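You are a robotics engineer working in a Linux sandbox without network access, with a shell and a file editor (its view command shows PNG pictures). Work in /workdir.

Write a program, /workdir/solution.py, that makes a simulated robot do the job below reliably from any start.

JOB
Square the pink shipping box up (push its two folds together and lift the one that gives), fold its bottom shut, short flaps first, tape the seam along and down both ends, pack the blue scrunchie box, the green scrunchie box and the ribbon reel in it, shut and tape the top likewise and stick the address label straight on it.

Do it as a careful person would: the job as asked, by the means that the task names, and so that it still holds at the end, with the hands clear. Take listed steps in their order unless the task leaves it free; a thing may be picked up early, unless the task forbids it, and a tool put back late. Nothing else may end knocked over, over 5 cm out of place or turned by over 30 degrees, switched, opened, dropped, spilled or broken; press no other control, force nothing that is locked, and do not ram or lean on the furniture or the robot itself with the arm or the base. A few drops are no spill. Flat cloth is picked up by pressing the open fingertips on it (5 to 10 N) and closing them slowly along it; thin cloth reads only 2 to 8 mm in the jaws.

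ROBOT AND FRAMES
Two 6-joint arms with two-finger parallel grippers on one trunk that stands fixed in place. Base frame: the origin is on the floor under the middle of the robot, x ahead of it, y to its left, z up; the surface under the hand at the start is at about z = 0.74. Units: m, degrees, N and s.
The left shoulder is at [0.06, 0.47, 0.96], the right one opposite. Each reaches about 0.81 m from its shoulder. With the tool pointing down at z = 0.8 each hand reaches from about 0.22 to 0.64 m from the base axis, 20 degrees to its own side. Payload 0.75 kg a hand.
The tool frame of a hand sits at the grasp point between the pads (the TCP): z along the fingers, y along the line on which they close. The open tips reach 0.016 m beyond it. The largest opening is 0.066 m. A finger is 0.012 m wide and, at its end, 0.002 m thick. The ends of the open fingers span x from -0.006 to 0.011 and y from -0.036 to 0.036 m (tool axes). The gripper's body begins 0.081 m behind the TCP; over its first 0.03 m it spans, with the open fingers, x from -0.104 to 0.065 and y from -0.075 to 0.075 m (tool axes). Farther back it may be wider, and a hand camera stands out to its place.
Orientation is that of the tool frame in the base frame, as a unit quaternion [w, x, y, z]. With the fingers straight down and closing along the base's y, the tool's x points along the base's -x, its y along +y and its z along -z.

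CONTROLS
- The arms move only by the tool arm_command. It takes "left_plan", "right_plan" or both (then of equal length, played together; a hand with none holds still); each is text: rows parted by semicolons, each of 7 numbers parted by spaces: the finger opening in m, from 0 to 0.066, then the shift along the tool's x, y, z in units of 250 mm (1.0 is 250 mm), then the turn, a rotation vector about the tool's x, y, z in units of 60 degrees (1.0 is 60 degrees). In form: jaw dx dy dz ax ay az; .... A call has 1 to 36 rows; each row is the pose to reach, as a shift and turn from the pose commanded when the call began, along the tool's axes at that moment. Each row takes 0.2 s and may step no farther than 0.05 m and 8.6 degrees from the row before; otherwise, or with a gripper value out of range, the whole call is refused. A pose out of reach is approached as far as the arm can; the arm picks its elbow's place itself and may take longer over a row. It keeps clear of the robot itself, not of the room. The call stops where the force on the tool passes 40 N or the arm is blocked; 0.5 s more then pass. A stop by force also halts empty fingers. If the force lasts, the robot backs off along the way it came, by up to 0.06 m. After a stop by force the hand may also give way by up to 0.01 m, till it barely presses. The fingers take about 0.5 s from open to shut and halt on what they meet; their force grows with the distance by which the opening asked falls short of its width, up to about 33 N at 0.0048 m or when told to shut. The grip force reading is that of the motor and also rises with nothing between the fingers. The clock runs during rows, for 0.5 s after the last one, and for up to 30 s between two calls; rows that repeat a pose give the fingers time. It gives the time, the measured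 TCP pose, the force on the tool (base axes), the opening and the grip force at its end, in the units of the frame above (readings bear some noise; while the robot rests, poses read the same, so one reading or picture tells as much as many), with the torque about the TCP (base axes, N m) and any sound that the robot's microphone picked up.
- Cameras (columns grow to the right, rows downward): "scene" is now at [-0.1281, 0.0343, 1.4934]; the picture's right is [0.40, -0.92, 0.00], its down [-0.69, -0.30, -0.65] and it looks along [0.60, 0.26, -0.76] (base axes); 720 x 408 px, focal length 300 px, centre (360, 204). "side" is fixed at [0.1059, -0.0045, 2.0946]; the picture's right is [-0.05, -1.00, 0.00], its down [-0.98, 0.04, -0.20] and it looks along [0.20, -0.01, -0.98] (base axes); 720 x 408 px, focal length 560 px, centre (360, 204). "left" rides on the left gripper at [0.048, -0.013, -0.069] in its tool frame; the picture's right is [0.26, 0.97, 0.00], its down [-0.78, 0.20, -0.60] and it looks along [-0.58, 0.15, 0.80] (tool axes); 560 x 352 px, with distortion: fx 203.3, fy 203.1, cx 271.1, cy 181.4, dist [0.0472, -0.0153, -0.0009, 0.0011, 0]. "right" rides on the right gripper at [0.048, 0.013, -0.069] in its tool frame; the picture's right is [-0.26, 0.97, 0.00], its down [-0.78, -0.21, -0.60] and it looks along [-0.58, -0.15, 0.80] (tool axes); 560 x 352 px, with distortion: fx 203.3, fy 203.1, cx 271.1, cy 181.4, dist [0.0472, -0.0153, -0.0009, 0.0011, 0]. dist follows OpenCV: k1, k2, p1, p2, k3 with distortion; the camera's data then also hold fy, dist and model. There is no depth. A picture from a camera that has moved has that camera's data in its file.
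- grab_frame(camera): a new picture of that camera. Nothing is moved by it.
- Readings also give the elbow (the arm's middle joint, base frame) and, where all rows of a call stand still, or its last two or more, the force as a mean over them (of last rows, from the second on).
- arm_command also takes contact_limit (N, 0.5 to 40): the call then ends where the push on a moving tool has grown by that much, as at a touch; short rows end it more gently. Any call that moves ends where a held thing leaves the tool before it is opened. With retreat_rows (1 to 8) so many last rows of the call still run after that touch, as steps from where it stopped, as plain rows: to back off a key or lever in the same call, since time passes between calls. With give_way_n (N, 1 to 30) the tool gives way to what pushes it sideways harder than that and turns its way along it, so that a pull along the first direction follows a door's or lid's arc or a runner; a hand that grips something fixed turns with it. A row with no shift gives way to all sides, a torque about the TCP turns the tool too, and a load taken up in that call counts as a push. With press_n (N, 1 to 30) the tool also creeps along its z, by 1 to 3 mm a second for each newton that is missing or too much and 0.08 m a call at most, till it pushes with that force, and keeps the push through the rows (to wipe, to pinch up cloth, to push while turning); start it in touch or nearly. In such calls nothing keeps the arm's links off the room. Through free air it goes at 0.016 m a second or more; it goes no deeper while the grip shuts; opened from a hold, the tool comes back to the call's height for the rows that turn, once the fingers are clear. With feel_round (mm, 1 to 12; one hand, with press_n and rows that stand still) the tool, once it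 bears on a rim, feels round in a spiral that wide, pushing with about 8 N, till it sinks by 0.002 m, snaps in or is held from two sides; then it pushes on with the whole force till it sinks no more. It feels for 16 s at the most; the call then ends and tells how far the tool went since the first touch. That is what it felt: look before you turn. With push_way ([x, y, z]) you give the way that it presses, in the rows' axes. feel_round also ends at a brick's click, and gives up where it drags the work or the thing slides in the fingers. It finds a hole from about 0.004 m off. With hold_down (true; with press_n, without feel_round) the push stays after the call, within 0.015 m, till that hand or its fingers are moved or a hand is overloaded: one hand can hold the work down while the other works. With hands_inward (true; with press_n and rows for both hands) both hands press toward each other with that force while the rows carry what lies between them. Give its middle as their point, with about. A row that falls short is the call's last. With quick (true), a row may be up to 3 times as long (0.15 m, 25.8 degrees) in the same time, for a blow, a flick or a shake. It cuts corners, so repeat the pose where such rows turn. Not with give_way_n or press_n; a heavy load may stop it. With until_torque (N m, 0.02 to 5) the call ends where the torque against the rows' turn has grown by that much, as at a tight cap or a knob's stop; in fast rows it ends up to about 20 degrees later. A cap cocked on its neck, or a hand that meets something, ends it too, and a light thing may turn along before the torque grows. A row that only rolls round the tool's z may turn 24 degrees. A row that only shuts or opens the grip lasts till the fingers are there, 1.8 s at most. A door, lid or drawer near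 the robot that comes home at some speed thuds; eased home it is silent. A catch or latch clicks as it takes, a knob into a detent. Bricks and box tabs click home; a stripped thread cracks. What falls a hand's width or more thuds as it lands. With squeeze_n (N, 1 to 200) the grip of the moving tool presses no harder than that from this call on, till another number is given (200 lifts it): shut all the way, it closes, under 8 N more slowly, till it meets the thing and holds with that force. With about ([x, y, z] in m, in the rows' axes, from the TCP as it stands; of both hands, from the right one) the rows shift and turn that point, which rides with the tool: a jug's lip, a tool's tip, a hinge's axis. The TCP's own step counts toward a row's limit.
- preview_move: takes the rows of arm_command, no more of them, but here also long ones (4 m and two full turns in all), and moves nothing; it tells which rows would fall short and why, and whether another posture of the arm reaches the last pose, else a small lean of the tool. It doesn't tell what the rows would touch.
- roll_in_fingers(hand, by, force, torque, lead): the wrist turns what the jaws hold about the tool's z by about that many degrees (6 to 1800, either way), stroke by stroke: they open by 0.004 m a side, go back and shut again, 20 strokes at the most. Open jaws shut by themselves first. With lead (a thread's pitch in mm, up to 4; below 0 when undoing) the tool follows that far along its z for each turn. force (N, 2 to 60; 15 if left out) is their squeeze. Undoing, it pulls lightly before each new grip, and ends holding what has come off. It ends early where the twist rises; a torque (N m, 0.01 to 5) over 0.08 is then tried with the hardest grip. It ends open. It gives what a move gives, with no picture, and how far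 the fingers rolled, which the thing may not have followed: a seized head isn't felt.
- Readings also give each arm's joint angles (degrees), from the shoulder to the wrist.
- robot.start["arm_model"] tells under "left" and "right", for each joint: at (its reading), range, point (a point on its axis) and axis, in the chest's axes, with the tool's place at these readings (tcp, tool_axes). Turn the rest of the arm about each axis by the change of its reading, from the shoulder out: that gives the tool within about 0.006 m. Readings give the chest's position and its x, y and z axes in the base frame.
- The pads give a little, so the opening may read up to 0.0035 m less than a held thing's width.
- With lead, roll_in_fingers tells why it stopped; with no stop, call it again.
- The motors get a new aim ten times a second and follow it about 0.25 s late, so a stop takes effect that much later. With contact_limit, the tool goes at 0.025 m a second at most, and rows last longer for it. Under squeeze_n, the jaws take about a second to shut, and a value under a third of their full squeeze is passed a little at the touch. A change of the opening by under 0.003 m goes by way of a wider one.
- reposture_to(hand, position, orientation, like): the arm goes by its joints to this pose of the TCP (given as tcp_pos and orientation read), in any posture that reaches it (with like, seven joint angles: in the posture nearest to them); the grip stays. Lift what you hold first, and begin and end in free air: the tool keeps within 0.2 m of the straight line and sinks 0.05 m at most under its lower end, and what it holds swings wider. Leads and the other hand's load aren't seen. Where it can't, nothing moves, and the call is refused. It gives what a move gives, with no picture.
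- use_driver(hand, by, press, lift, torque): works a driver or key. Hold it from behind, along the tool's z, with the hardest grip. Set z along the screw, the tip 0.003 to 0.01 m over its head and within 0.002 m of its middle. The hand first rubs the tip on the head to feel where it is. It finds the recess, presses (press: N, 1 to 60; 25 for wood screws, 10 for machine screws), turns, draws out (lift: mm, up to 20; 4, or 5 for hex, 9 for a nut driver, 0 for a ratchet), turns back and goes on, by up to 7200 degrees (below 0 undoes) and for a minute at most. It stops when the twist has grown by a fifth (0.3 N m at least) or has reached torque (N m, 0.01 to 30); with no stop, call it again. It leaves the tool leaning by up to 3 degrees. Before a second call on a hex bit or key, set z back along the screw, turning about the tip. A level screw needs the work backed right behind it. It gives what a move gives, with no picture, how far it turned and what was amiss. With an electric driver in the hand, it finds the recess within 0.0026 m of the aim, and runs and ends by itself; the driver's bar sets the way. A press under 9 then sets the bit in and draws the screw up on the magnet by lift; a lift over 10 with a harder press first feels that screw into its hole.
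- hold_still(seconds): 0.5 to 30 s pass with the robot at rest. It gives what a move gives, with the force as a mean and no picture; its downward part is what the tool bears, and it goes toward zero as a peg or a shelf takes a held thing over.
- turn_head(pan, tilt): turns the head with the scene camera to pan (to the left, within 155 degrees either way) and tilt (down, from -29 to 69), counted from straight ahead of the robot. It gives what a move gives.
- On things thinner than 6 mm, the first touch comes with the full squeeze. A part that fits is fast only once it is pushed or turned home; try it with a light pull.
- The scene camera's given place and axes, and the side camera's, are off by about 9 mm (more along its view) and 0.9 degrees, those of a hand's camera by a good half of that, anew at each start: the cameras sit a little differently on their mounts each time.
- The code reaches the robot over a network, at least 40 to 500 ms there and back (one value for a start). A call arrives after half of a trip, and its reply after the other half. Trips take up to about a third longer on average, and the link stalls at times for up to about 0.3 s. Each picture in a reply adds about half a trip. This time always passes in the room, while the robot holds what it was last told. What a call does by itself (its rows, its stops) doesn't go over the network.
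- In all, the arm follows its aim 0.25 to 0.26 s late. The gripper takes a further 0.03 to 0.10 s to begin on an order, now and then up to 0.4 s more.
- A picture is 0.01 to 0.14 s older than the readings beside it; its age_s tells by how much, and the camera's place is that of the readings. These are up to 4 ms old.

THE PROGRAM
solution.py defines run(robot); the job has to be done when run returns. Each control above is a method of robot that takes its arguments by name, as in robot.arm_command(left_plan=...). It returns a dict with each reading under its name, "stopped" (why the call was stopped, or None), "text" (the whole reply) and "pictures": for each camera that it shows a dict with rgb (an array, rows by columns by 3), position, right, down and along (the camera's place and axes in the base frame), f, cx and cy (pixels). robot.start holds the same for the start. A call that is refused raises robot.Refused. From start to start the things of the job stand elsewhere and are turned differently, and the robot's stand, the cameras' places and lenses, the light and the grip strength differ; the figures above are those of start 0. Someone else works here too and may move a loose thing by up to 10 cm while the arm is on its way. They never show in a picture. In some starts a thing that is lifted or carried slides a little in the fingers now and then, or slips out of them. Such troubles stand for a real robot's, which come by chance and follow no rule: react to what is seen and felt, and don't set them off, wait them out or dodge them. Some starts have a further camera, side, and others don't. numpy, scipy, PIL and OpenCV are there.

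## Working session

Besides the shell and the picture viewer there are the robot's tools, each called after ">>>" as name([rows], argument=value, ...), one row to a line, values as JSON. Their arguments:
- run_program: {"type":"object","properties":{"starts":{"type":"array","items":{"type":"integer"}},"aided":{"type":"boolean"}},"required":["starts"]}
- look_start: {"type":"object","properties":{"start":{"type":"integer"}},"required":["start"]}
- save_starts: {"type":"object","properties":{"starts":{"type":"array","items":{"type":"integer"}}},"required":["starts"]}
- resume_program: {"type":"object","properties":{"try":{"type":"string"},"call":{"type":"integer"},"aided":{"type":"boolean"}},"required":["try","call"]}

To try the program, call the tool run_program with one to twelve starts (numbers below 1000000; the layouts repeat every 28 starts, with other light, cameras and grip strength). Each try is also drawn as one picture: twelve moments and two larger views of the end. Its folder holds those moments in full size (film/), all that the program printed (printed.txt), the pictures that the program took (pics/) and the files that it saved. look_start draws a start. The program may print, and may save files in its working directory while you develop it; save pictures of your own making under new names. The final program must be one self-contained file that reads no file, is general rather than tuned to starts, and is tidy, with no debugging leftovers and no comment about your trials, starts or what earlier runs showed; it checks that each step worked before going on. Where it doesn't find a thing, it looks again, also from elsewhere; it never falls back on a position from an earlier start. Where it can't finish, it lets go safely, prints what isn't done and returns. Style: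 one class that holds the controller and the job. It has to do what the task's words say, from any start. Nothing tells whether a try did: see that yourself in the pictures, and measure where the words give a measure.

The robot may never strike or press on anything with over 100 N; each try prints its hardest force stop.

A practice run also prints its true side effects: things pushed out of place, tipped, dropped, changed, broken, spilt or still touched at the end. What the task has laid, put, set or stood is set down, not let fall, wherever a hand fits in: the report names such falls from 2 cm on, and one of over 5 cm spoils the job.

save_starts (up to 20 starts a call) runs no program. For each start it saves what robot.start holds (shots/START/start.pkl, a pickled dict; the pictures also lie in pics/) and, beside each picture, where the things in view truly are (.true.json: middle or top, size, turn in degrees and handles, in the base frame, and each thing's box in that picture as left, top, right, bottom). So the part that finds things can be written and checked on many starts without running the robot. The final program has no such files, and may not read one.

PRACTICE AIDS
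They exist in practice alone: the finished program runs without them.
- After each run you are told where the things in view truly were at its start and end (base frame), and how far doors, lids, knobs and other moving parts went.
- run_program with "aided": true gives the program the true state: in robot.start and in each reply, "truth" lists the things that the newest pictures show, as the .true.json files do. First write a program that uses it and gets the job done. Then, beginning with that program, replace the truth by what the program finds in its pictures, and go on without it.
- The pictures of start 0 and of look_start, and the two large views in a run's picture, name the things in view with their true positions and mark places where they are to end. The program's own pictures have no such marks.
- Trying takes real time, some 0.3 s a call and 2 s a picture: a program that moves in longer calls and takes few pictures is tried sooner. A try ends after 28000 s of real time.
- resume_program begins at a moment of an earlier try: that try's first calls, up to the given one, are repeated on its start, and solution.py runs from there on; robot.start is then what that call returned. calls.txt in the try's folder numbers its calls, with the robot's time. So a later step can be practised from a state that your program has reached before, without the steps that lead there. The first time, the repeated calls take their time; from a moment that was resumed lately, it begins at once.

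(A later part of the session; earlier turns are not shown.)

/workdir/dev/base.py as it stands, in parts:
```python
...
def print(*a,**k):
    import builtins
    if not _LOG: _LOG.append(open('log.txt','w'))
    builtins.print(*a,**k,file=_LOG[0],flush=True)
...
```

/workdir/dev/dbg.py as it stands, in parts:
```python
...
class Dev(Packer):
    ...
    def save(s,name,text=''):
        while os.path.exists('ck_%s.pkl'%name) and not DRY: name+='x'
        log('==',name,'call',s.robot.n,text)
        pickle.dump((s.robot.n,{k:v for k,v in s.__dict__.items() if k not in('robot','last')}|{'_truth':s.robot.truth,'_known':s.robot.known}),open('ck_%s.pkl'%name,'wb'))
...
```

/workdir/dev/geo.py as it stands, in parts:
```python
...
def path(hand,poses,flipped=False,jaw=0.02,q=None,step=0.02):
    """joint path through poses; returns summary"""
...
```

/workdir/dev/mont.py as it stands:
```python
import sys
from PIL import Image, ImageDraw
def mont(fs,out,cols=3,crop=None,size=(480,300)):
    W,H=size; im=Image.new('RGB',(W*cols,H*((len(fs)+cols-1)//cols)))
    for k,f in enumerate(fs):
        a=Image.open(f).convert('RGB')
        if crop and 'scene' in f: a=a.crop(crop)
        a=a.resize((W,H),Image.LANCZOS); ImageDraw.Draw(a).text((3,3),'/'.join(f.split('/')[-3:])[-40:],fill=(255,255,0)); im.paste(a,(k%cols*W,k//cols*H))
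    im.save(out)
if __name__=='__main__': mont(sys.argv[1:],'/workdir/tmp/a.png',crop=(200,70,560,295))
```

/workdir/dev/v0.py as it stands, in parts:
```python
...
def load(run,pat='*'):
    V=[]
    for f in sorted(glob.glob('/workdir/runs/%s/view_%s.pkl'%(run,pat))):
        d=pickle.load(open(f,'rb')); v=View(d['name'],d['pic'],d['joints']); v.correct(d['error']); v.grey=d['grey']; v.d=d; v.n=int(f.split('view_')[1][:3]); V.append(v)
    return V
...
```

>>> run_program(starts=[280,198,293,287], aided=true)

```text
start 280: the program ran to its end; ended at 996 s after 417 calls; force stops 0; side effects: none; picture: runs/096_start280/film.png
truly, at the start (base frame, m): pink shipping box middle [0.386, -0.09, 0.742], turned -88.0 degrees; scrunchie box middle [0.313, 0.212, 0.757], turned 85.0 degrees; pink shipping box inside top [0.344, -0.091, 0.818], turned -88.0 degrees; scrunchie box middle [0.499, 0.237, 0.757], turned 128.0 degrees; ribbon reel middle [0.44, 0.104, 0.753], turned -57.0 degrees; address label middle [0.59, 0.163, 0.816], turned -96.0 degrees; pink shipping box left bottom flap middle [0.302, -0.063, 0.748], turned to 0.0 degrees (shut 90.0, open 0.0); pink shipping box left wall middle [0.385, -0.06, 0.748], turned to 2.0 degrees (shut 90.0, open 0.0); pink shipping box front bottom flap middle [0.299, -0.093, 0.742], turned to 0.0 degrees (shut 90.0, open 0.0); pink shipping box left top flap middle [0.467, -0.057, 0.748], turned to 0.0 degrees (shut 90.0, open 0.0); pink shipping box back bottom flap middle [0.305, -0.243, 0.751], turned to 0.0 degrees (shut 90.0, open 0.0); pink shipping box back wall middle [0.391, -0.239, 0.751], turned to 178.0 degrees (shut 90.0, open 0.0); pink shipping box front top flap middle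 [0.472, -0.087, 0.742], turned to 0.0 degrees (shut 90.0, open 0.0); pink shipping box back top flap middle [0.477, -0.236, 0.751], turned to 0.0 degrees (shut 90.0, open 0.0); label feeder middle [0.643, 0.157, 0.777], turned -96.0 degrees; red tape gun middle [0.424, -0.445, 0.769], turned 8.0 degrees
truly, at the end (base frame, m): pink shipping box middle [0.389, -0.129, 0.79], turned -68.0 degrees; scrunchie box middle [0.349, -0.19, 0.764], turned -157.0 degrees; pink shipping box inside top [0.318, -0.157, 0.748], turned -68.0 degrees; scrunchie box middle [0.327, -0.127, 0.764], turned -157.0 degrees; ribbon reel middle [0.349, -0.147, 0.794], turned 5.0 degrees; address label middle [0.59, 0.163, 0.816], turned -96.0 degrees; pink shipping box right top flap middle [0.344, -0.223, 0.834], turned to 89.6 degrees (shut 90.0, open 0.0); pink shipping box back top flap middle [0.283, -0.175, 0.839], turned to 88.1 degrees (shut 90.0, open 0.0); pink shipping box right wall middle [0.359, -0.258, 0.79], turned to 88.6 degrees (shut 90.0, open 0.0); pink shipping box back wall middle [0.248, -0.189, 0.79], turned to 91.4 degrees (shut 90.0, open 0.0); pink shipping box front top flap middle [0.354, -0.143, 0.84], turned to 86.5 degrees (shut 90.0, open 0.0); pink shipping box left top flap middle [0.294, -0.095, 0.834], turned to 89.5 degrees (shut 90.0, open 0.0); pink shipping box back bottom flap middle [0.283, -0.175, 0.742], turned to 90.0 degrees (shut 90.0, open 0.0); small gear middle [0.367, -0.672, 0.762], turned -90.0 degrees; yellow rag middle [0.544, 0.608, 0.863], its own corners [[0.454, 0.68, 0.863], [0.472, 0.523, 0.863], [0.628, 0.538, 0.866], [0.611, 0.694, 0.863]], 100% lying open; thrust collar middle [0.287, -0.692, 0.745], turned -90.0 degrees
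truly, parts that move: pink shipping box left bottom flap turns from 90 (shut) to 0 (open) degrees: 0 at the start, -0.1 to 142.4 on the way, 89.7 at the end; pink shipping box left wall turns from 90 (shut) to 0 (open) degrees: 2 at the start, 2 to 135 on the way, 88.6 at the end; pink shipping box front bottom flap turns from 90 (shut) to 0 (open) degrees: 0 at the start, -0.5 to 90.3 on the way, 90 at the end; pink shipping box left top flap turns from 90 (shut) to 0 (open) degrees: 0 at the start, -0.5 to 126 on the way, 89.5 at the end; pink shipping box back bottom flap turns from 90 (shut) to 0 (open) degrees: 0 at the start, -11.1 to 90.3 on the way, 90 at the end; pink shipping box back wall turns from 90 (shut) to 0 (open) degrees: 178 at the start, 45 to 178 on the way, 91.4 at the end; pink shipping box front top flap turns from 90 (shut) to 0 (open) degrees: 0 at the start, 0 to 90.3 on the way, 86.5 at the end; pink shipping box back top flap turns from 90 (shut) to 0 (open) degrees: 0 at the start, -2.3 to 88.9 on the way, 88.1 at the end
Try 1: the tape gun did not stay in the right hand, or it met something.
Try 1: no tape is seen on the seam and the left end.
Try 1: the roller has caught on the rim.
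Try 2: the roller has caught on the rim.
Try 3: the tape gun did not stay in the right hand, or it met something.
Try 2: the tape gun did not stay in the right hand, or it met something.
Try 1: the fingers missed the tape gun's handle.
Try 2: the fingers missed the tape gun's handle.
Try 3: the fingers missed the tape gun's handle.
Try 3: the fingers missed the tape gun's handle.

start 198: the program ran to its end; ended at 710 s after 296 calls; force stops 1, the hardest at 40 N; side effects: none; picture: runs/096_start198/film.png
truly, at the start (base frame, m): pink shipping box middle [0.406, -0.26, 0.742], turned -112.0 degrees; scrunchie box middle [0.311, 0.069, 0.757], turned 95.0 degrees; pink shipping box inside top [0.367, -0.244, 0.818], turned -112.0 degrees; scrunchie box middle [0.482, -0.093, 0.757], turned 5.0 degrees; ribbon reel middle [0.419, 0.077, 0.753], turned 59.0 degrees; address label middle [0.508, 0.072, 0.816], turned -115.0 degrees; pink shipping box left wall middle [0.417, -0.232, 0.748], turned to 2.0 degrees (shut 90.0, open 0.0); pink shipping box left top flap middle [0.493, -0.263, 0.748], turned to 0.0 degrees (shut 90.0, open 0.0); pink shipping box front top flap middle [0.486, -0.292, 0.742], turned to 0.0 degrees (shut 90.0, open 0.0); pink shipping box back wall middle [0.349, -0.399, 0.751], turned to 178.0 degrees (shut 90.0, open 0.0); pink shipping box back top flap middle [0.429, -0.431, 0.751], turned to 0.0 degrees (shut 90.0, open 0.0); pink shipping box left bottom flap middle [0.341, -0.201, 0.748], turned to 0.0 degrees (shut 90.0, open 0.0); pink shipping box front bottom flap middle [0.326, -0.227, 0.742], turned to 0.0 degrees (shut 90.0, open 0.0); pink shipping box back bottom flap middle [0.269, -0.366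, 0.751], turned to 0.0 degrees (shut 90.0, open 0.0); label feeder middle [0.556, 0.05, 0.777], turned -115.0 degrees; red tape gun middle [0.426, -0.597, 0.769], turned 11.0 degrees
truly, at the end (base frame, m): pink shipping box middle [0.245, 0.001, 0.864], turned -80.0 degrees; scrunchie box middle [0.323, 0.191, 0.757], turned 104.0 degrees; pink shipping box inside top [0.32, 0.014, 0.906], turned -80.0 degrees; scrunchie box middle [0.246, 0.165, 0.757], turned 104.0 degrees; ribbon reel middle [0.419, 0.077, 0.753], turned 59.0 degrees; address label middle [0.508, 0.072, 0.816], turned -115.0 degrees; pink shipping box left wall middle [0.302, 0.121, 0.864], turned to 91.5 degrees (shut 90.0, open 0.0); pink shipping box left bottom flap middle [0.309, 0.084, 0.908], turned to 90.0 degrees (shut 90.0, open 0.0); yellow rag middle [0.544, 0.458, 0.863], its own corners [[0.454, 0.53, 0.863], [0.472, 0.373, 0.863], [0.628, 0.388, 0.866], [0.611, 0.544, 0.863]], 100% lying open; pink shipping box left top flap middle [0.302, 0.12, 0.782], turned to 1.4 degrees (shut 90.0, open 0.0); pink shipping box back bottom flap middle [0.358, 0.025, 0.912], turned to 90.2 degrees (shut 90.0, open 0.0); pink shipping box front bottom flap middle [0.282, 0.007, 0.912], turned to 90.3 degrees (shut 90.0, open 0.0); pink shipping box right wall middle [0.338, -0.089, 0.864], turned to 91.5 degrees (shut 90.0, open 0.0); pink shipping box right bottom flap middle [0.331, -0.052, 0.908], turned to 90.0 degrees (shut 90.0, open 0.0); red tape gun middle [0.444, -0.601, 0.769], turned 15.0 degrees; pink shipping box back wall middle [0.395, 0.031, 0.864], turned to 88.5 degrees (shut 90.0, open 0.0)
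truly, parts that move: pink shipping box left wall turns from 90 (shut) to 0 (open) degrees: 2 at the start, 2 to 135 on the way, 91.5 at the end; pink shipping box left top flap turns from 90 (shut) to 0 (open) degrees: 0 at the start, -0.2 to 1.4 on the way, 1.4 at the end; pink shipping box front top flap turns from 90 (shut) to 0 (open) degrees: 0 at the start, -0.5 to 1.6 on the way, 1.4 at the end; pink shipping box back wall turns from 90 (shut) to 0 (open) degrees: 178 at the start, 45 to 178 on the way, 88.5 at the end; pink shipping box back top flap turns from 90 (shut) to 0 (open) degrees: 0 at the start, -0.8 to 3.1 on the way, -0.2 at the end; pink shipping box left bottom flap turns from 90 (shut) to 0 (open) degrees: 0 at the start, -0.3 to 133.6 on the way, 90 at the end; pink shipping box front bottom flap turns from 90 (shut) to 0 (open) degrees: 0 at the start, -0.5 to 90.4 on the way, 90.3 at the end; pink shipping box back bottom flap turns from 90 (shut) to 0 (open) degrees: 0 at the start, -9 to 90.3 on the way, 90.2 at the end
Try 1: the fingers missed the blue box.
Try 1: the right hand cannot reach [0.424 0.019 1.101].
Try 2: the left hand cannot reach [ 0.425 -0.074  0.961].
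Try 1: the roller has caught on the rim.
Try 3: the right hand cannot reach [0.243 0.137 1.099].

start 293: the program ran to its end; ended at 865 s after 323 calls; force stops 0; side effects: none; picture: runs/096_start293/film.png
truly, at the start (base frame, m): pink shipping box middle [0.367, -0.093, 0.742], turned -90.0 degrees; scrunchie box middle [0.29, 0.151, 0.757], turned 171.0 degrees; pink shipping box inside top [0.325, -0.093, 0.818], turned -90.0 degrees; scrunchie box middle [0.343, 0.069, 0.757], turned 11.0 degrees; ribbon reel middle [0.396, 0.235, 0.753], turned -36.0 degrees; address label middle [0.53, 0.182, 0.816], turned -90.0 degrees; pink shipping box left wall middle [0.367, -0.063, 0.748], turned to 2.0 degrees (shut 90.0, open 0.0); pink shipping box left bottom flap middle [0.285, -0.063, 0.748], turned to 0.0 degrees (shut 90.0, open 0.0); pink shipping box front bottom flap middle [0.281, -0.093, 0.742], turned to 0.0 degrees (shut 90.0, open 0.0); pink shipping box back wall middle [0.367, -0.243, 0.751], turned to 178.0 degrees (shut 90.0, open 0.0); pink shipping box back bottom flap middle [0.281, -0.243, 0.751], turned to 0.0 degrees (shut 90.0, open 0.0); pink shipping box left top flap middle [0.449, -0.063, 0.748], turned to 0.0 degrees (shut 90.0, open 0.0); pink shipping box front top flap middle [0.453, -0.093, 0.742], turned to 0.0 degrees (shut 90.0, open 0.0); pink shipping box back top flap middle [0.453, -0.243, 0.751], turned to 0.0 degrees (shut 90.0, open 0.0); label feeder middle [0.583, 0.182, 0.777], turned -90.0 degrees; red tape gun middle [0.391, -0.469, 0.769], turned 10.0 degrees
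truly, at the end (base frame, m): pink shipping box middle [0.421, -0.16, 0.79], turned -68.0 degrees; scrunchie box middle [0.385, -0.227, 0.764], turned -156.0 degrees; pink shipping box inside top [0.35, -0.189, 0.748], turned -68.0 degrees; scrunchie box middle [0.353, -0.15, 0.764], turned -159.0 degrees; address label middle [0.322, -0.201, 0.84], turned -158.0 degrees; pink shipping box right top flap middle [0.376, -0.257, 0.834], turned to 89.9 degrees (shut 90.0, open 0.0); pink shipping box back top flap middle [0.317, -0.21, 0.838], turned to 90.2 degrees (shut 90.0, open 0.0); pink shipping box right wall middle [0.391, -0.291, 0.79], turned to 87.5 degrees (shut 90.0, open 0.0); pink shipping box back wall middle [0.281, -0.224, 0.79], turned to 92.5 degrees (shut 90.0, open 0.0); red tape gun middle [0.394, -0.474, 0.769], turned 9.0 degrees; pink shipping box front top flap middle [0.386, -0.175, 0.838], turned to 90.2 degrees (shut 90.0, open 0.0); pink shipping box left top flap middle [0.327, -0.128, 0.834], turned to 89.9 degrees (shut 90.0, open 0.0); yellow rag middle [0.494, 0.608, 0.863], its own corners [[0.404, 0.68, 0.863], [0.422, 0.523, 0.863], [0.578, 0.538, 0.866], [0.561, 0.694, 0.863]], 100% lying open; pink shipping box back bottom flap middle [0.317, -0.21, 0.742], turned to 90.0 degrees (shut 90.0, open 0.0); small gear middle [0.317, -0.672, 0.762], turned -90.0 degrees; pink shipping box front bottom flap middle [0.386, -0.175, 0.742], turned to 90.0 degrees (shut 90.0, open 0.0)
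truly, parts that move: pink shipping box left wall turns from 90 (shut) to 0 (open) degrees: 2 at the start, 2 to 135 on the way, 87.5 at the end; pink shipping box left bottom flap turns from 90 (shut) to 0 (open) degrees: 0 at the start, -0.6 to 140 on the way, 89.7 at the end; pink shipping box front bottom flap turns from 90 (shut) to 0 (open) degrees: 0 at the start, -0.8 to 90.3 on the way, 90 at the end; pink shipping box back wall turns from 90 (shut) to 0 (open) degrees: 178 at the start, 45 to 178 on the way, 92.5 at the end; pink shipping box back bottom flap turns from 90 (shut) to 0 (open) degrees: 0 at the start, -10.6 to 90.3 on the way, 90 at the end; pink shipping box left top flap turns from 90 (shut) to 0 (open) degrees: 0 at the start, -0.5 to 128.5 on the way, 89.9 at the end; pink shipping box front top flap turns from 90 (shut) to 0 (open) degrees: 0 at the start, -0.1 to 90.3 on the way, 90.2 at the end; pink shipping box back top flap turns from 90 (shut) to 0 (open) degrees: 0 at the start, -3 to 90.3 on the way, 90.2 at the end

start 287: the program ran to its end; ended at 871 s after 343 calls; force stops 0; side effects: none; picture: runs/096_start287/film.png
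truly, at the start (base frame, m): scrunchie box middle [0.411, 0.084, 0.757], turned 122.0 degrees; pink shipping box inside top [0.255, -0.14, 0.818], turned -57.0 degrees; scrunchie box middle [0.391, 0.217, 0.757], turned 23.0 degrees; ribbon reel middle [0.492, -0.051, 0.753], turned -53.0 degrees; address label middle [0.537, 0.215, 0.816], turned -115.0 degrees; pink shipping box back wall middle [0.373, -0.242, 0.751], turned to 178.0 degrees (shut 90.0, open 0.0); pink shipping box back top flap middle [0.445, -0.194, 0.751], turned to 0.0 degrees (shut 90.0, open 0.0); pink shipping box back bottom flap middle [0.301, -0.289, 0.751], turned to 0.0 degrees (shut 90.0, open 0.0); label feeder middle [0.585, 0.193, 0.777], turned -115.0 degrees; pink shipping box front top flap middle [0.362, -0.069, 0.742], turned to 0.0 degrees (shut 90.0, open 0.0); pink shipping box left wall middle [0.273, -0.091, 0.748], turned to 2.0 degrees (shut 90.0, open 0.0); pink shipping box left top flap middle [0.342, -0.046, 0.748], turned to 0.0 degrees (shut 90.0, open 0.0); pink shipping box front bottom flap middle [0.218, -0.164, 0.742], turned to 0.0 degrees (shut 90.0, open 0.0); pink shipping box left bottom flap middle [0.205, -0.137, 0.748], turned to 0.0 degrees (shut 90.0, open 0.0); red tape gun middle [0.383, -0.422, 0.769], turned 8.0 degrees; shipping box leaflet middle [0.7, -0.174, 0.873], turned -92.0 degrees
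truly, at the end (base frame, m): pink shipping box middle [0.424, -0.157, 0.79], turned -69.0 degrees; scrunchie box middle [0.384, -0.221, 0.764], turned -158.0 degrees; pink shipping box inside top [0.352, -0.185, 0.748], turned -69.0 degrees; scrunchie box middle [0.357, -0.153, 0.764], turned 21.0 degrees; ribbon reel middle [0.38, -0.174, 0.794], turned -158.0 degrees; address label middle [0.325, -0.193, 0.84], turned -158.0 degrees; pink shipping box right top flap middle [0.377, -0.248, 0.834], turned to 89.9 degrees (shut 90.0, open 0.0); pink shipping box back top flap middle [0.316, -0.198, 0.838], turned to 90.2 degrees (shut 90.0, open 0.0); pink shipping box right wall middle [0.39, -0.284, 0.79], turned to 90.4 degrees (shut 90.0, open 0.0); red tape gun middle [0.387, -0.423, 0.769], turned 8.0 degrees; pink shipping box back wall middle [0.28, -0.211, 0.79], turned to 89.6 degrees (shut 90.0, open 0.0); pink shipping box front top flap middle [0.388, -0.171, 0.838], turned to 90.2 degrees (shut 90.0, open 0.0); pink shipping box left top flap middle [0.327, -0.12, 0.834], turned to 89.9 degrees (shut 90.0, open 0.0); yellow rag middle [0.494, 0.608, 0.863], its own corners [[0.404, 0.68, 0.863], [0.422, 0.523, 0.863], [0.578, 0.538, 0.866], [0.561, 0.694, 0.863]], 100% lying open; pink shipping box back bottom flap middle [0.316, -0.198, 0.742], turned to 90.0 degrees (shut 90.0, open 0.0); small gear middle [0.317, -0.672, 0.762], turned -90.0 degrees
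truly, parts that move: pink shipping box back wall turns from 90 (shut) to 0 (open) degrees: 178 at the start, 45 to 178 on the way, 89.6 at the end; pink shipping box back top flap turns from 90 (shut) to 0 (open) degrees: 0 at the start, -2.3 to 90.3 on the way, 90.2 at the end; pink shipping box back bottom flap turns from 90 (shut) to 0 (open) degrees: 0 at the start, -14.5 to 90.3 on the way, 90 at the end; pink shipping box front top flap turns from 90 (shut) to 0 (open) degrees: 0 at the start, -1.7 to 90.3 on the way, 90.2 at the end; pink shipping box left wall turns from 90 (shut) to 0 (open) degrees: 2 at the start, 2 to 135 on the way, 90.4 at the end; pink shipping box left top flap turns from 90 (shut) to 0 (open) degrees: 0 at the start, -1.3 to 129.1 on the way, 89.9 at the end; pink shipping box front bottom flap turns from 90 (shut) to 0 (open) degrees: 0 at the start, -0.8 to 90.3 on the way, 90 at the end; pink shipping box left bottom flap turns from 90 (shut) to 0 (open) degrees: 0 at the start, -0.2 to 136.6 on the way, 89.7 at the end
Try 1: the fingers missed the reel.
```

```bash
cd /workdir/runs; for s in 280 198; do echo "-- $s"; grep -a "gun slip\| at \[\|FAILED\|>>\|tape seam\|box \[" 096_start$s/log.txt | awk '/gun slip/{on=1} on' | sed 's/BOX.*//; s/tilt/t/' | cut -c1-135 | head -$([ $s = 280 ] && echo 78 || echo 42); done
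```

```text
-- 280
   gun slip [-3.6 0.4][-4 0 0 -0 1] ag [70 54] gf33
   #125 box [0.343 -0.195] [-66.8 88.8] ag [98] 
   #126 L[-1 -4 0] at [140 -49] true [137 2 -47] lean 8/10 t 90 box 2,-10,-0 sk -0.2 w21.8 
   #127 L[-1 -4 0] at [114 -19] true [120 4 -17] lean 12/10 t 91 box 2,-10,-0 sk 0.5 w22.1  r r
   #128 L[-1 -4 0] at [109 1] true [116 4 3] lean 11/9 t 92 box 2,-10,-0 sk 1.6 w22.1  r
   #129 L[-1 -4 0] at [99 10] true [97 5 11] lean 7/8 t 91 box 2,-10,-0 sk 0.8 w21.8 
   #130 L[-1 -4 0] at [31 10] true [27 3 11] lean 7/8 t 90 box 2,-10,-0 sk -0.3 w21.8  r r
   #131 box [0.344 -0.195] [-66.9 89.4] ag [72] 
   #135 box [0.344 -0.196] [-67.0 88.1] ag [78] 
   #136 L[-1 -4 3] at [-150 1] true [-151 3 2] lean 18/19 t 89 box -0,-11,-0 sk -2.0 w21.8  r r r r
   #137 L[-2 -5 4] at [-132 -11] true [-133 8 -12] lean 65/66 t 89 box -0,-11,-0 sk -1.4 w21.8 
   #138 L[-1 -5 4] at [-116 -42] true [-127 11 -47] lean 64/66 t 90 box 7,-10,1 sk -2.7 w21.8  r r
   #140 >> heard: snap
   #151 box [0.346 -0.202] [-64.9 88.2] ag [90] 
   tape seam 1111111111111111111 left end 11111 right end 11111
   #153 box [0.346 -0.202] [-64.8 88.2] ag [89] 
   #155 box [0.346 -0.202] [-64.7 88.2] ag [88] 
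   #164 box [0.336 -0.075] [-89.3 89.9] ag [62] 
   #174 box [0.341 -0.074] [-88.7 88.8] ag [66] 
   #190 box [0.336 -0.073] [-88.8 88.9] ag [56] 
   #206 box [0.336 -0.073] [-88.4 88.5] ag [56] 
   #221 box [0.329 -0.074] [-88.8 89.8] ag [85] 
   #228 box [0.345 -0.197] [-66.2 89.4] ag [75 53] 
   #234 >> left hand out of reach, approached as far as the arm can: row 1 (row 1: the arm can't take that pose from this posture; shor
   #250 >> stopped in row 9 (right hand): the held thing left the tool; the commanded pose is now the measured one
FAILED #250 t634 the tape gun did not stay in the right hand, or it met something carry:784 < take_gun:1644 < begin_tape:1773
   gun slip [-3.6 0.4][-3 -0 0 -0 1] ag [72 62] gf33
   #264 box [0.348 -0.194] [-66.2 88.9] ag [83] 
   #265 L[-4 -12 12] at [135 -49] true [134 1 -46] lean 8/9 t 90 box -1,-9,-1 sk -0.5 w21.8 
   #266 L[-4 -12 12] at [113 -19] true [121 5 -15] lean 12/10 t 91 box -1,-9,-1 sk 1.7 w22.4  r r
   #267 L[-4 -12 12] at [104 1] true [112 5 5] lean 11/8 t 92 box -0,-9,0 sk 2.5 w22.4 
   #268 L[-4 -12 10] at [88 9] true [89 7 12] lean 8/8 t 95 box 0,-10,-1 sk 5.4 w21.8 
   #269 L[-4 -11 9] at [29 9] true [30 7 11] lean 8/8 t 95 box 0,-10,-1 sk 4.6 w21.8 
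   #270 box [0.347 -0.195] [-66.7 89.6] ag [78] 
   #274 box [0.347 -0.194] [-66.8 89.4] ag [69] 
   #275 >> heard: snap
   #275 L[-3 -5 4] at [-132 2] true [-121 9 5] lean 25/22 t 90 box -0,-9,-0 sk -0.4 w22.4  snap
   #276 L[-3 -5 4] at [-134 -12] true [-134 3 -14] lean 65/66 t 91 box -0,-9,-0 sk -0.0 w21.8 
   #277 L[-3 -6 4] at [-117 -44] true [-132 8 -47] lean 65/67 t 91 box 14,-8,1 sk -0.5 w21.8 
   #278 L[-3 -6 4] at [-134 -9] true [-149 7 -13] lean 65/66 t 91 box 14,-8,1 sk -1.0 w21.8 
   #279 L[-3 -6 4] at [-110 -42] true [-137 15 -46] lean 64/66 t 91 box 26,-7,3 sk -2.7 w21.8 
   #280 L[-3 -6 4] at [-136 -7] true [-162 15 -12] lean 64/66 t 91 box 26,-7,3 sk -2.9 w21.8 
   #281 L[-3 -6 4] at [-100 -44] true [-133 14 -48] lean 64/66 t 91 box 32,-6,3 sk -2.7 w21.8 
   #282 L[-3 -6 4] at [-134 -10] true [-166 14 -14] lean 65/66 t 91 box 32,-6,3 sk -2.9 w21.8 
   #295 box [0.359 -0.224] [-64.6 89.9] ag [80] 
   tape seam 0000000000000000000 left end 00000 right end 11111
FAILED #296 t742 no tape is seen on the seam and the left end tape:1837
   #299 box [0.360 -0.224] [-64.4 89.8] ag [80] 
   gun slip [0.5 0.4][2 -1 0 0 -0] ag [81 53] gf33
   #312 box [0.360 -0.225] [-64.3 89.7] ag [96] 
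   #313 L[4 3 6] at [142 -48] true [143 1 -45] lean 9/10 t 91 box -0,-9,-1 sk -0.3 w21.8 
   #314 L[4 3 5] at [111 -18] true [121 8 -16] lean 10/9 t 91 box -6,-11,-2 sk 1.5 w21.8  r
   #315 L[4 3 5] at [110 -4] true [118 7 -1] lean 9/9 t 91 box -6,-11,-2 sk 1.2 w21.8 
   #316 L[4 3 3] at [108 2] true [115 6 3] lean 10/10 t 90 box -5,-11,-2 sk 0.4 w21.8  r
   #317 L[4 4 3] at [49 1] true [111 8 5] lean 19/12 t 88 box -36,-12,-2 sk 0.5 w23.8 
   #318 box [0.340 -0.191] [-66.0 88.3] ag [91] 
   #321 >> heard: snap | stopped in row 24 (right hand): the held thing left the tool; the commanded pose is now the measured one
FAILED #323 t794 the roller has caught on the rim tape_over_rim:1746 < begin_tape:1781
   gun slip [-2.8 0.3][-2 1 0 -1 0] ag [70 53] gf33
   #345 box [0.338 -0.190] [-66.8 88.3] ag [90] 
   #346 L[4 4 3] at [139 -50] true [135 -0 -47] lean 8/9 t 90 box 2,-9,-0 sk -0.7 w21.8 
   #347 L[4 4 4] at [97 -18] true [122 2 -14] lean 7/8 t 91 box -27,-7,-1 sk 0.8 w21.8  r
   #348 L[4 4 4] at [95 -1] true [122 2 3] lean 6/7 t 91 box -27,-7,-1 sk 1.6 w21.8 
   #349 L[4 4 4] at [94 -3] true [118 1 1] lean 7/8 t 89 box -27,-7,-1 sk -0.5 w21.8 
   #350 L[4 4 4] at [50 -0] true [114 2 4] lean 19/12 t 89 box -44,-6,-1 sk 0.3 w23.8  r
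   #351 box [0.324 -0.147] [-68.2 88.2] ag [79] 
   #354 >> heard: snap, thud | stopped in row 25 (right hand): the held thing left the tool; the commanded pose is now the measured one
FAILED #354 t862 the roller has caught on the rim tape_over_rim:1746 < begin_tape:1781
FAILED #363 t893 the tape gun did not stay in the right hand, or it met something carry:784 < fetch_gun:1612 < take_gun:1623
FAILED #366 t898 the tape gun did not stay in the right hand, or it met something carry:784 < fetch_gun:1612 < take_gun:1623
   #370 box [0.322 -0.149] [-67.2 89.8] ag [87] 
FAILED #379 t924 the fingers missed the tape gun's handle fetch_gun:1611 < take_gun:1623 < begin_tape:1773
FAILED #395 t954 the fingers missed the tape gun's handle fetch_gun:1611 < take_gun:1623 < begin_tape:1773
FAILED #411 t984 the fingers missed the tape gun's handle fetch_gun:1611 < take_gun:1623 < begin_tape:1773
FAILED #414 t990 the fingers missed the tape gun's handle fetch_gun:1611 < take_gun:1623 < begin_tape:1773
-- 198
   gun slip [-1.6 0.6][-5 0 0 -1 1] ag [74 59] gf21
   #170 box [0.350 -0.193] [-66.0 88.8] ag [96] 
   #171 L[2 2 -1] at [142 -54] true [138 1 -53] lean 9/10 t 90 box 4,1,0 sk 0.0 w22.0 
   #172 L[2 2 -1] at [109 -21] true [121 2 -21] lean 13/10 t 91 box 3,1,0 sk 1.6 w23.0 
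   #173 L[2 2 -1] at [141 -51] true [146 3 -52] lean 11/10 t 94 box 3,1,0 sk 3.1 w22.2 
   #174 L[1 2 -1] at [100 -21] true [120 1 -23] lean 16/10 t 93 box 3,1,0 sk 2.5 w23.8  r
   #175 L[1 2 -1] at [98 -6] true [121 2 -8] lean 16/10 t 92 box 3,1,0 sk 2.3 w24.0  r
   #176 L[1 3 -1] at [111 -2] true [122 3 -6] lean 12/10 t 92 box 3,1,0 sk 1.3 w22.7  r
   #177 L[1 3 -1] at [62 2] true [113 4 7] lean 29/14 t 83 box 3,1,0 sk 1.4 w27.2  r
   #178 box [0.349 -0.193] [-66.1 89.2] ag [92] 
   #182 box [0.413 -0.121] [-95.4 87.7] ag [40] 
   #185 >> heard: snap
FAILED #188 t433 the right hand cannot reach [0.424 0.019 1.101] reach:689 < lines:754 < go:761
   #193 box [0.399 -0.114] [-97.6 88.0] ag [86] 
   gun slip [-0.7 0.4][-4 -1 0 -0 1] ag [71 55] gf21
   #208 box [0.370 -0.145] [-82.3 89.6] ag [88] 
   #209 L[1 2 -1] at [145 -50] true [140 -4 -50] lean 9/10 t 90 box 5,1,1 sk -0.6 w22.0 
   #210 L[1 2 -1] at [109 -22] true [118 0 -24] lean 13/9 t 92 box 5,1,1 sk 1.9 w23.0 
   #211 L[1 2 -1] at [137 -48] true [137 0 -51] lean 10/10 t 94 box 5,1,1 sk 2.8 w22.0 
   #212 L[1 2 -1] at [100 -22] true [123 -2 -25] lean 16/9 t 94 box 2,1,2 sk 2.1 w23.8  r
   #213 L[1 2 -1] at [99 -7] true [123 -1 -10] lean 16/9 t 94 box 2,1,2 sk 2.7 w23.8  r
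   #214 L[0 2 -1] at [112 -2] true [121 -1 -7] lean 13/11 t 93 box 2,1,2 sk 2.1 w22.5  r
   #215 L[0 1 -1] at [58 4] true [110 8 7] lean 28/13 t 85 box 2,1,2 sk 1.6 w27.0  r
   #216 box [0.371 -0.141] [-81.5 91.7] ag [92] 
   #220 >> heard: snap
FAILED #223 t528 the left hand cannot reach [ 0.425 -0.074  0.961] reach:689 < lines:754 < go:761
   #227 box [0.369 -0.122] [-77.4 90.8] ag [88] 
   gun slip [0.3 0.6][-4 -2 1 -0 1] ag [79 50] gf21
   #242 box [0.363 -0.138] [-71.2 91.0] ag [89] 
   #243 L[4 1 -1] at [142 -49] true [137 0 -48] lean 8/9 t 91 box 6,2,0 sk 0.6 w22.0 
   #244 L[4 1 -1] at [109 -22] true [117 -0 -23] lean 12/9 t 91 box 6,2,0 sk 1.9 w22.5 
   #245 L[4 1 -1] at [141 -49] true [140 1 -49] lean 10/10 t 92 box 6,2,0 sk 1.9 w22.0 
   #246 L[3 1 -1] at [99 -23] true [117 1 -25] lean 16/10 t 93 box 6,2,0 sk 3.4 w23.5  r
   #247 L[3 1 -1] at [98 -8] true [117 1 -10] lean 16/10 t 93 box 6,2,0 sk 3.2 w23.5  r
   #248 L[3 1 -1] at [113 -5] true [117 3 -8] lean 13/11 t 93 box 6,2,0 sk 3.0 w22.2  r
   #249 L[3 1 -1] at [60 -0] true [111 6 4] lean 29/14 t 84 box 6,2,0 sk 2.7 w28.5  r r
   #252 >> heard: snap
FAILED #255 t610 the roller has caught on the rim tape_over_rim:1746 < begin_tape:1781
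   gun slip [-2.6 0.4][-2 1 0 -1 1] ag [75 56] gf21
   #268 box [0.364 -0.138] [-72.4 91.7] ag [89] 
   #269 L[2 1 -1] at [139 -54] true [134 -3 -53] lean 9/10 t 90 box 5,0,1 sk -0.2 w22.0 
   #270 L[2 1 -1] at [106 -19] true [115 1 -20] lean 13/9 t 92 box 5,0,1 sk 1.7 w22.7 
```

```bash
cd /workdir/runs; for s in 293 287; do echo "-- $s"; grep -a "gun slip\| at \[\|FAILED\|tape seam\|spot" 096_start$s/log.txt | sed 's/BOX.*//; s/tilt/t/' | cut -c1-125 ; done
```

```text
-- 293
   gun slip [-0.4 0.4][-2 -3 1 0 0] ag [75 61] gf33
   #142 L[-1 -2 1] at [139 -50] true [138 -3 -47] lean 8/9 t 91 box -3,-1,1 sk 0.2 w21.8 
   #143 L[-1 -2 1] at [114 -20] true [124 -2 -18] lean 13/10 t 91 box -3,-1,1 sk 1.0 w22.3  r r
   #144 L[-1 -2 1] at [109 1] true [119 -1 2] lean 12/9 t 92 box -3,-1,1 sk 2.0 w22.3  r
   #145 L[-1 -2 1] at [99 8] true [99 -1 11] lean 8/8 t 90 box -3,-1,1 sk 0.2 w21.9 
   #146 L[-0 -2 1] at [31 9] true [32 -0 11] lean 8/8 t 90 box -3,-1,1 sk 0.2 w21.8  r r
   #152 L[0 -4 5] at [-149 -0] true [-147 -1 1] lean 20/20 t 89 box -5,0,1 sk -2.0 w21.8  r r r r
   #153 L[0 -4 5] at [-131 -10] true [-128 -5 -11] lean 67/67 t 90 box -5,0,1 sk 2.6 w21.8 
   #154 L[0 -4 5] at [-116 -42] true [-127 8 -49] lean 64/66 t 91 box 1,1,3 sk -4.0 w22.1  r r
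   tape seam 1111111111111111111 left end 11111 right end 11111
   gun slip [0.5 0.8][-2 -4 1 1 0] ag [84 53] gf33
   #271 L[1 -6 1] at [138 -48] true [134 -1 -43] lean 8/9 t 90 box -1,2,0 sk -0.1 w21.8 
   #272 L[1 -7 1] at [117 -20] true [122 -2 -16] lean 13/10 t 92 box -1,2,0 sk 1.7 w22.2  r r
   #273 L[1 -7 1] at [112 -1] true [118 -0 3] lean 12/10 t 92 box -1,2,0 sk 2.4 w22.2  r
   #274 L[1 -7 1] at [102 7] true [101 0 11] lean 8/8 t 92 box -1,2,0 sk 1.8 w21.9 
   #275 L[1 -7 1] at [34 7] true [33 -2 11] lean 9/9 t 91 box -1,2,0 sk 1.0 w21.9  r r
   #281 L[0 -5 4] at [-148 1] true [-148 -6 3] lean 19/20 t 90 box -4,2,0 sk 0.6 w21.8  r r r r
   #282 L[0 -5 4] at [-131 -4] true [-131 -8 -4] lean 67/67 t 92 box -4,2,0 sk 3.0 w21.8 
   #283 L[0 -5 4] at [-114 -47] true [-124 -2 -57] lean 63/67 t 90 box -3,2,1 sk -0.7 w22.3  r r snap, r
   tape seam 1111111111111111111 left end 11111 right end 11111
spot [-0.031 -0.012 0.003]
-- 287
FAILED #57 t138 the fingers missed the reel take_item:1181 < holding:1203 < __enter__:141
   gun slip [1.4 0.7][-4 0 0 -1 1] ag [75 57] gf33
   #162 L[-1 -3 1] at [141 -50] true [136 1 -48] lean 9/10 t 90 box 1,-2,1 sk -0.9 w21.8 
   #163 L[-1 -3 1] at [112 -20] true [119 4 -20] lean 13/10 t 91 box 1,-2,1 sk 0.9 w22.1  r r
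   #164 L[-1 -3 1] at [110 -2] true [117 5 -1] lean 13/10 t 91 box 1,-2,1 sk 1.7 w22.1 
   #165 L[-1 -3 1] at [103 10] true [101 5 11] lean 8/8 t 90 box 1,-2,1 sk -0.6 w21.8  r
   #166 L[-1 -3 1] at [32 9] true [30 4 11] lean 9/9 t 89 box 1,-2,1 sk -0.9 w21.8  r r
   #172 L[-1 -4 5] at [-151 3] true [-154 2 3] lean 19/20 t 89 box -1,-2,1 sk -1.9 w21.8  r r r r
   #173 L[-1 -4 5] at [-133 -9] true [-135 -5 -12] lean 66/67 t 90 box -1,-2,1 sk 3.3 w21.8 
   #174 L[-1 -4 5] at [-118 -42] true [-134 -2 -58] lean 60/67 t 90 box 1,-1,1 sk -1.5 w22.8  r r
   tape seam 1111111111111111111 left end 11111 right end 11111
   gun slip [0.7 0.7][-3 1 0 -1 1] ag [72 53] gf33
   #291 L[-0 -6 1] at [140 -51] true [134 -2 -49] lean 9/9 t 89 box 3,0,1 sk -0.9 w21.8 
   #292 L[-0 -5 1] at [111 -19] true [120 0 -19] lean 13/9 t 91 box 3,0,1 sk 0.7 w22.4  r r
   #293 L[0 -5 1] at [108 1] true [115 2 1] lean 12/9 t 91 box 3,0,1 sk 1.6 w22.4  r
   #294 L[0 -5 1] at [101 10] true [98 3 11] lean 8/8 t 90 box 3,0,1 sk -0.1 w21.8 
   #295 L[0 -5 1] at [32 10] true [28 4 11] lean 8/8 t 90 box 3,0,1 sk -0.1 w21.8  r r
   #301 L[-0 -3 4] at [-149 -1] true [-153 2 -1] lean 19/20 t 89 box 0,0,1 sk -1.8 w21.8  r r r r
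   #302 L[-0 -3 4] at [-134 -10] true [-136 -2 -12] lean 66/67 t 90 box 0,0,1 sk 1.3 w21.8 
   #303 L[-0 -3 5] at [-119 -41] true [-134 -1 -58] lean 60/66 t 91 box 0,0,1 sk -3.2 w22.8  r r snap, r
   tape seam 1111111111111111111 left end 11111 right end 11111
spot [-0.031 -0.012 0.003]
```

```bash
cd /workdir/runs; awk '/== g1/{on=1} on' 096_start280/log.txt | head -24 | cut -c1-330; echo; grep -a "held\|long 73\|pressed t" 096_start293/log.txt 096_start287/log.txt | cut -c1-220; grep -a "#27[04] box\|#264 box" 096_start280/log.txt; ls 096_start280/view_2[2-7]* | tr '\n' ' '; grep -ac "out of reach" 0{85,89,96}*/log.txt | grep -v ":0"
```

```text
== g1 call 218 
   #221 box [0.329 -0.074] [-88.8 89.8] ag [85] BOX [0.403 -0.077 0.790] yaw -90.0 tilt 90 Bb=90 Fb=90 Lb=89.7 Rb=89.7 Bt=-1.5 Ft=1 Lt=76 Rt=76.3 Lw=88.8
   #228 box [0.345 -0.197] [-66.2 89.4] ag [75 53] BOX [0.410 -0.171 0.790] yaw -67.0 tilt 90 Bb=90 Fb=90 Lb=89.7 Rb=89.7 Bt=-1.4 Ft=0.2 Lt=75.9 Rt=76.3 Lw=88.8
   #230 pressed t587 short [2 -4 3] [1 2 2] BOX [0.411 -0.171 0.790] yaw -66.0 tilt 90 Bb=90 Fb=90 Lb=89.7 Rb=89.7 Bt=-1.4 Ft=0.2 Lt=94.7 Rt=90.5 Lw=88.8
   #231 long 30 w2.6 t589 short [4 1 4] [-0 4 1] BOX [0.409 -0.167 0.791] yaw -65.0 tilt 90 Bb=90 Fb=90 Lb=89.7 Rb=89.7 Bt=-1.4 Ft=26.7 Lt=95.6 Rt=91.8 Lw=88.8
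   #232 long 73 w2.6 t592 short [3 -2 8] [-0 3 0] BOX [0.409 -0.169 0.791] yaw -65.0 tilt 90 Bb=89.9 Fb=90 Lb=89.7 Rb=89.7 Bt=-1.4 Ft=67.2 Lt=96.4 Rt=92.3 Lw=88.8
#234 t596 l [0.343 -0.110 0.862] e [0.0 -0.0 -0.0] [0.0 0.0 0.0] F [0 2 4] w11.6 q [72 49 91 36 -51 -92]
   #234 >> left hand out of reach, approached as far as the arm can: row 1 (row 1: the arm can't take that pose from this posture; short by 0.0 m and 3.0 degrees)
   #238 long 30 w2.6 t604 short [2 -3 5] [-1 4 3] BOX [0.410 -0.165 0.790] yaw -67.0 tilt 90 Bb=90 Fb=90 Rb=89.7 Bt=26.1 Ft=90.3 Lt=90 Rt=90 Lw=88.8
   #239 long 73 w3.3 t607 short [1 -6 10] [-0 2 3] BOX [0.408 -0.166 0.790] yaw -66.0 tilt 90 Fb=90 Lb=89.7 Rb=89.7 Bt=63.8 Ft=90.3 Lt=92.5 Rt=90 Lw=88.8
   #244 held t621 short [-3 -10 8] [2 1 2] BOX [0.409 -0.167 0.790] yaw -67.0 tilt 90 Bb=90 Fb=90 Lb=89.7 Bt=76.2 Ft=82.7 Lt=89.4 Rt=89.1 Lw=88.8
== s11 call 244 shutting its top t621
   ERR gun [15 6] 1.3
#250 t634 r [0.401 -0.467 0.862] e [0.0 -0.0 -0.0] [0.0 0.0 0.0] F [-8 -0 2] w0.0 q [-8 -0 154 -32 -24 15]
   #250 >> stopped in row 9 (right hand): the held thing left the tool; the commanded pose is now the measured one
FAILED #250 t634 the tape gun did not stay in the right hand, or it met something carry:784 < take_gun:1644 < begin_tape:1773
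   ERR gun [16 6] 1.6
   gun slip [-3.6 0.4][-3 -0 0 -0 1] ag [72 62] gf33
   #264 box [0.348 -0.194] [-66.2 88.9] ag [83] BOX [0.409 -0.167 0.790] yaw -67.0 tilt 90 Bb=90 Fb=90 Lb=89.7 Bt=68.6 Ft=78.9 Lt=89.2 Rt=88.8 Lw=88.8
== t1 call 264 
   #265 L[-4 -12 12] at [135 -49] true [134 1 -46] lean 8/9 tilt 90 box -1,-9,-1 sk -0.5 w21.8 
   #266 L[-4 -12 12] at [113 -19] true [121 5 -15] lean 12/10 tilt 91 box -1,-9,-1 sk 1.7 w22.4  r r
   #267 L[-4 -12 12] at [104 1] true [112 5 5] lean 11/8 tilt 92 box -0,-9,0 sk 2.5 w22.4 
   #268 L[-4 -12 10] at [88 9] true [89 7 12] lean 8/8 tilt 95 box 0,-10,-1 sk 5.4 w21.8 

096_start293/log.txt:   #117 pressed t304 short [2 -1 -0] [0 0 2] BOX [0.280 -0.222 0.864] yaw -65.0 tilt 90 Fb=-0.8 Lb=94.6 Rb=94 Ft=0.7 Lt=-0.4 Rt=-1.3 Lw=87.4
096_start293/log.txt:   #119 long 73 w3.0 t309 short [1 -1 11] [-0 -0 0] BOX [0.275 -0.225 0.864] yaw -67.0 tilt 88 Bb=65 Fb=-0.8 Lb=96.9 Rb=96.6 Bt=-0.3 Ft=0.7 Lt=-0.4 Lw=88.6
096_start293/log.txt:   #126 long 73 w3.4 t325 short [-10 -5 13] [3 -1 3] BOX [0.274 -0.222 0.868] yaw -68.0 tilt 92 Bb=90.3 Fb=61.4 Lb=100.3 Rb=90 Bt=-2.8 Lt=-0.4 Rt=-1.2 Lw=88.5
096_start293/log.txt:   #131 held t340 short [-0 -2 1] [1 -0 0] BOX [0.273 -0.217 0.864] yaw -68.0 tilt 90 Bb=90.2 Fb=89.8 Lb=89.9 Rb=89.9 Bt=0.9 Ft=1.8 Lt=-0.4 Lw=87.4
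096_start293/log.txt:   #246 pressed t657 short [1 -2 1] [-1 2 2] BOX [0.420 -0.163 0.790] yaw -66.0 tilt 90 Bb=89.9 Lb=89.7 Rb=89.7 Bt=-1.3 Ft=0.3 Lt=94.4 Rt=92.2 Lw=87.5
096_start293/log.txt:   #248 long 73 w2.8 t662 short [2 -1 8] [-0 0 -0] BOX [0.420 -0.164 0.792] yaw -66.0 tilt 91 Bb=89.9 Fb=89.9 Lb=89.7 Rb=89.7 Bt=-1.3 Ft=66.3 Lt=97 Rt=94.4 Lw=87.5
096_start293/log.txt:   #255 long 73 w3.4 t677 short [-2 -5 10] [1 1 2] BOX [0.422 -0.162 0.790] yaw -68.0 tilt 90 Fb=89.9 Lb=89.7 Rb=89.7 Bt=62.5 Ft=90.3 Lt=93.2 Rt=90 Lw=87.5
096_start293/log.txt:   #260 held t692 short [-2 -8 6] [-0 0 -0] BOX [0.422 -0.162 0.790] yaw -68.0 tilt 90 Bb=90 Fb=89.9 Lb=89.7 Bt=81.8 Ft=84.9 Lt=89.6 Rt=89.5 Lw=87.5
096_start287/log.txt:   #137 pressed t334 short [2 0 -3] [-1 0 0] BOX [0.282 -0.223 0.864] yaw -66.0 tilt 90 Fb=-0.7 Lb=95.6 Rb=95.4 Ft=0.8 Lt=-1.2 Rt=0.3 Lw=87.4
096_start287/log.txt:   #139 long 73 w3.0 t338 short [4 1 8] [-1 -1 -1] BOX [0.278 -0.224 0.864] yaw -68.0 tilt 89 Bb=65.2 Fb=-0.7 Lb=97.5 Rb=97.6 Ft=0.2 Lt=-1.2 Rt=0.3 Lw=88.1
096_start287/log.txt:   #146 long 73 w3.6 t354 short [-13 -5 11] [1 1 3] BOX [0.277 -0.222 0.866] yaw -69.0 tilt 91 Bb=90.3 Fb=60.2 Lb=103.7 Rb=90 Bt=-1.9 Lt=-1.2 Rt=0.3 Lw=90.4
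096_start287/log.txt:   #151 held t368 short [-2 -3 1] [-1 -0 -1] BOX [0.277 -0.222 0.864] yaw -69.0 tilt 90 Bb=90.2 Fb=89.8 Lb=89.9 Rb=89.9 Bt=0.2 Ft=2 Lt=-1.1 Lw=90.5
096_start287/log.txt:   #266 pressed t674 short [3 -1 2] [-2 2 -0] BOX [0.424 -0.164 0.790] yaw -66.0 tilt 90 Bb=89.9 Fb=89.9 Lb=89.7 Rb=89.7 Bt=-1.1 Ft=0.3 Lt=96.1 Rt=93.1 Lw=90.4
096_start287/log.txt:   #268 long 73 w2.6 t678 short [5 -1 8] [-2 1 -2] BOX [0.425 -0.164 0.791] yaw -66.0 tilt 90 Bb=89.9 Fb=89.9 Lb=89.7 Rb=89.7 Bt=-1.1 Ft=67 Lt=98 Rt=94.5 Lw=90.4
096_start287/log.txt:   #275 long 73 w4.0 t694 short [-0 -4 13] [3 1 3] BOX [0.423 -0.158 0.790] yaw -68.0 tilt 90 Fb=89.9 Lb=89.7 Rb=89.7 Bt=60.1 Ft=90.3 Lt=108.3 Rt=90 Lw=90.5
096_start287/log.txt:   #280 held t708 short [-2 -8 9] [-1 -2 1] BOX [0.425 -0.159 0.790] yaw -69.0 tilt 90 Bb=90 Fb=90 Lb=89.7 Bt=76.4 Ft=82.6 Lt=89.2 Rt=89.3 Lw=90.4
   #264 box [0.348 -0.194] [-66.2 88.9] ag [83] BOX [0.409 -0.167 0.790] yaw -67.0 tilt 90 Bb=90 Fb=90 Lb=89.7 Bt=68.6 Ft=78.9 Lt=89.2 Rt=88.8 Lw=88.8
   #270 box [0.347 -0.195] [-66.7 89.6] ag [78] BOX [0.409 -0.168 0.790] yaw -67.0 tilt 90 Bb=90 Fb=90 Lb=89.7 Bt=73.3 Ft=90.3 Lt=90 Rt=90 Lw=88.8
   #274 box [0.347 -0.194] [-66.8 89.4] ag [69] BOX [0.409 -0.168 0.790] yaw -67.0 tilt 90 Bb=90 Fb=90 Lb=89.7 Bt=44.6 Ft=90.3 Lt=90 Rt=90 Lw=88.8
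096_start280/view_221_scene.pkl 096_start280/view_227_scene.pkl 096_start280/view_228_right.pkl 096_start280/view_246_right.pkl 096_start280/view_254_scene.pkl 096_start280/view_256_right.pkl 096_start280/view_262_scene.pkl 096_start280/view_264_scene.pkl 096_start280/view_270_scene.pkl 096_start280/view_274_scene.pkl 085_start198/log.txt:1
085_start216/log.txt:2
085_start221/log.txt:1
096_start198/log.txt:1
096_start280/log.txt:2
096_start287/log.txt:2
096_start293/log.txt:2
```

```bash
cd /workdir/runs; python3 - <<'E'
import sys,pickle,glob; sys.path.insert(0,'/workdir/dev')
from mont import mont
from PIL import Image
fs=[]
for f in ['096_start280/view_%s_scene.pkl'%k for k in('254','262','264','270','274')]+sorted(glob.glob('096_start293/view_270_scene.pkl')):
    try: d=pickle.load(open(f,'rb'))
    except Exception as e: print(e); continue
    o='/workdir/tmp/c%s.png'%f[-13:-10]+str(len(fs))+'.png'; Image.fromarray(d['pic']['rgb']).crop((340,140,500,260)).save(o); fs.append(o)
mont(fs,'/workdir/tmp/a.png',size=(480,360))
E
```

```text
(no output)
```

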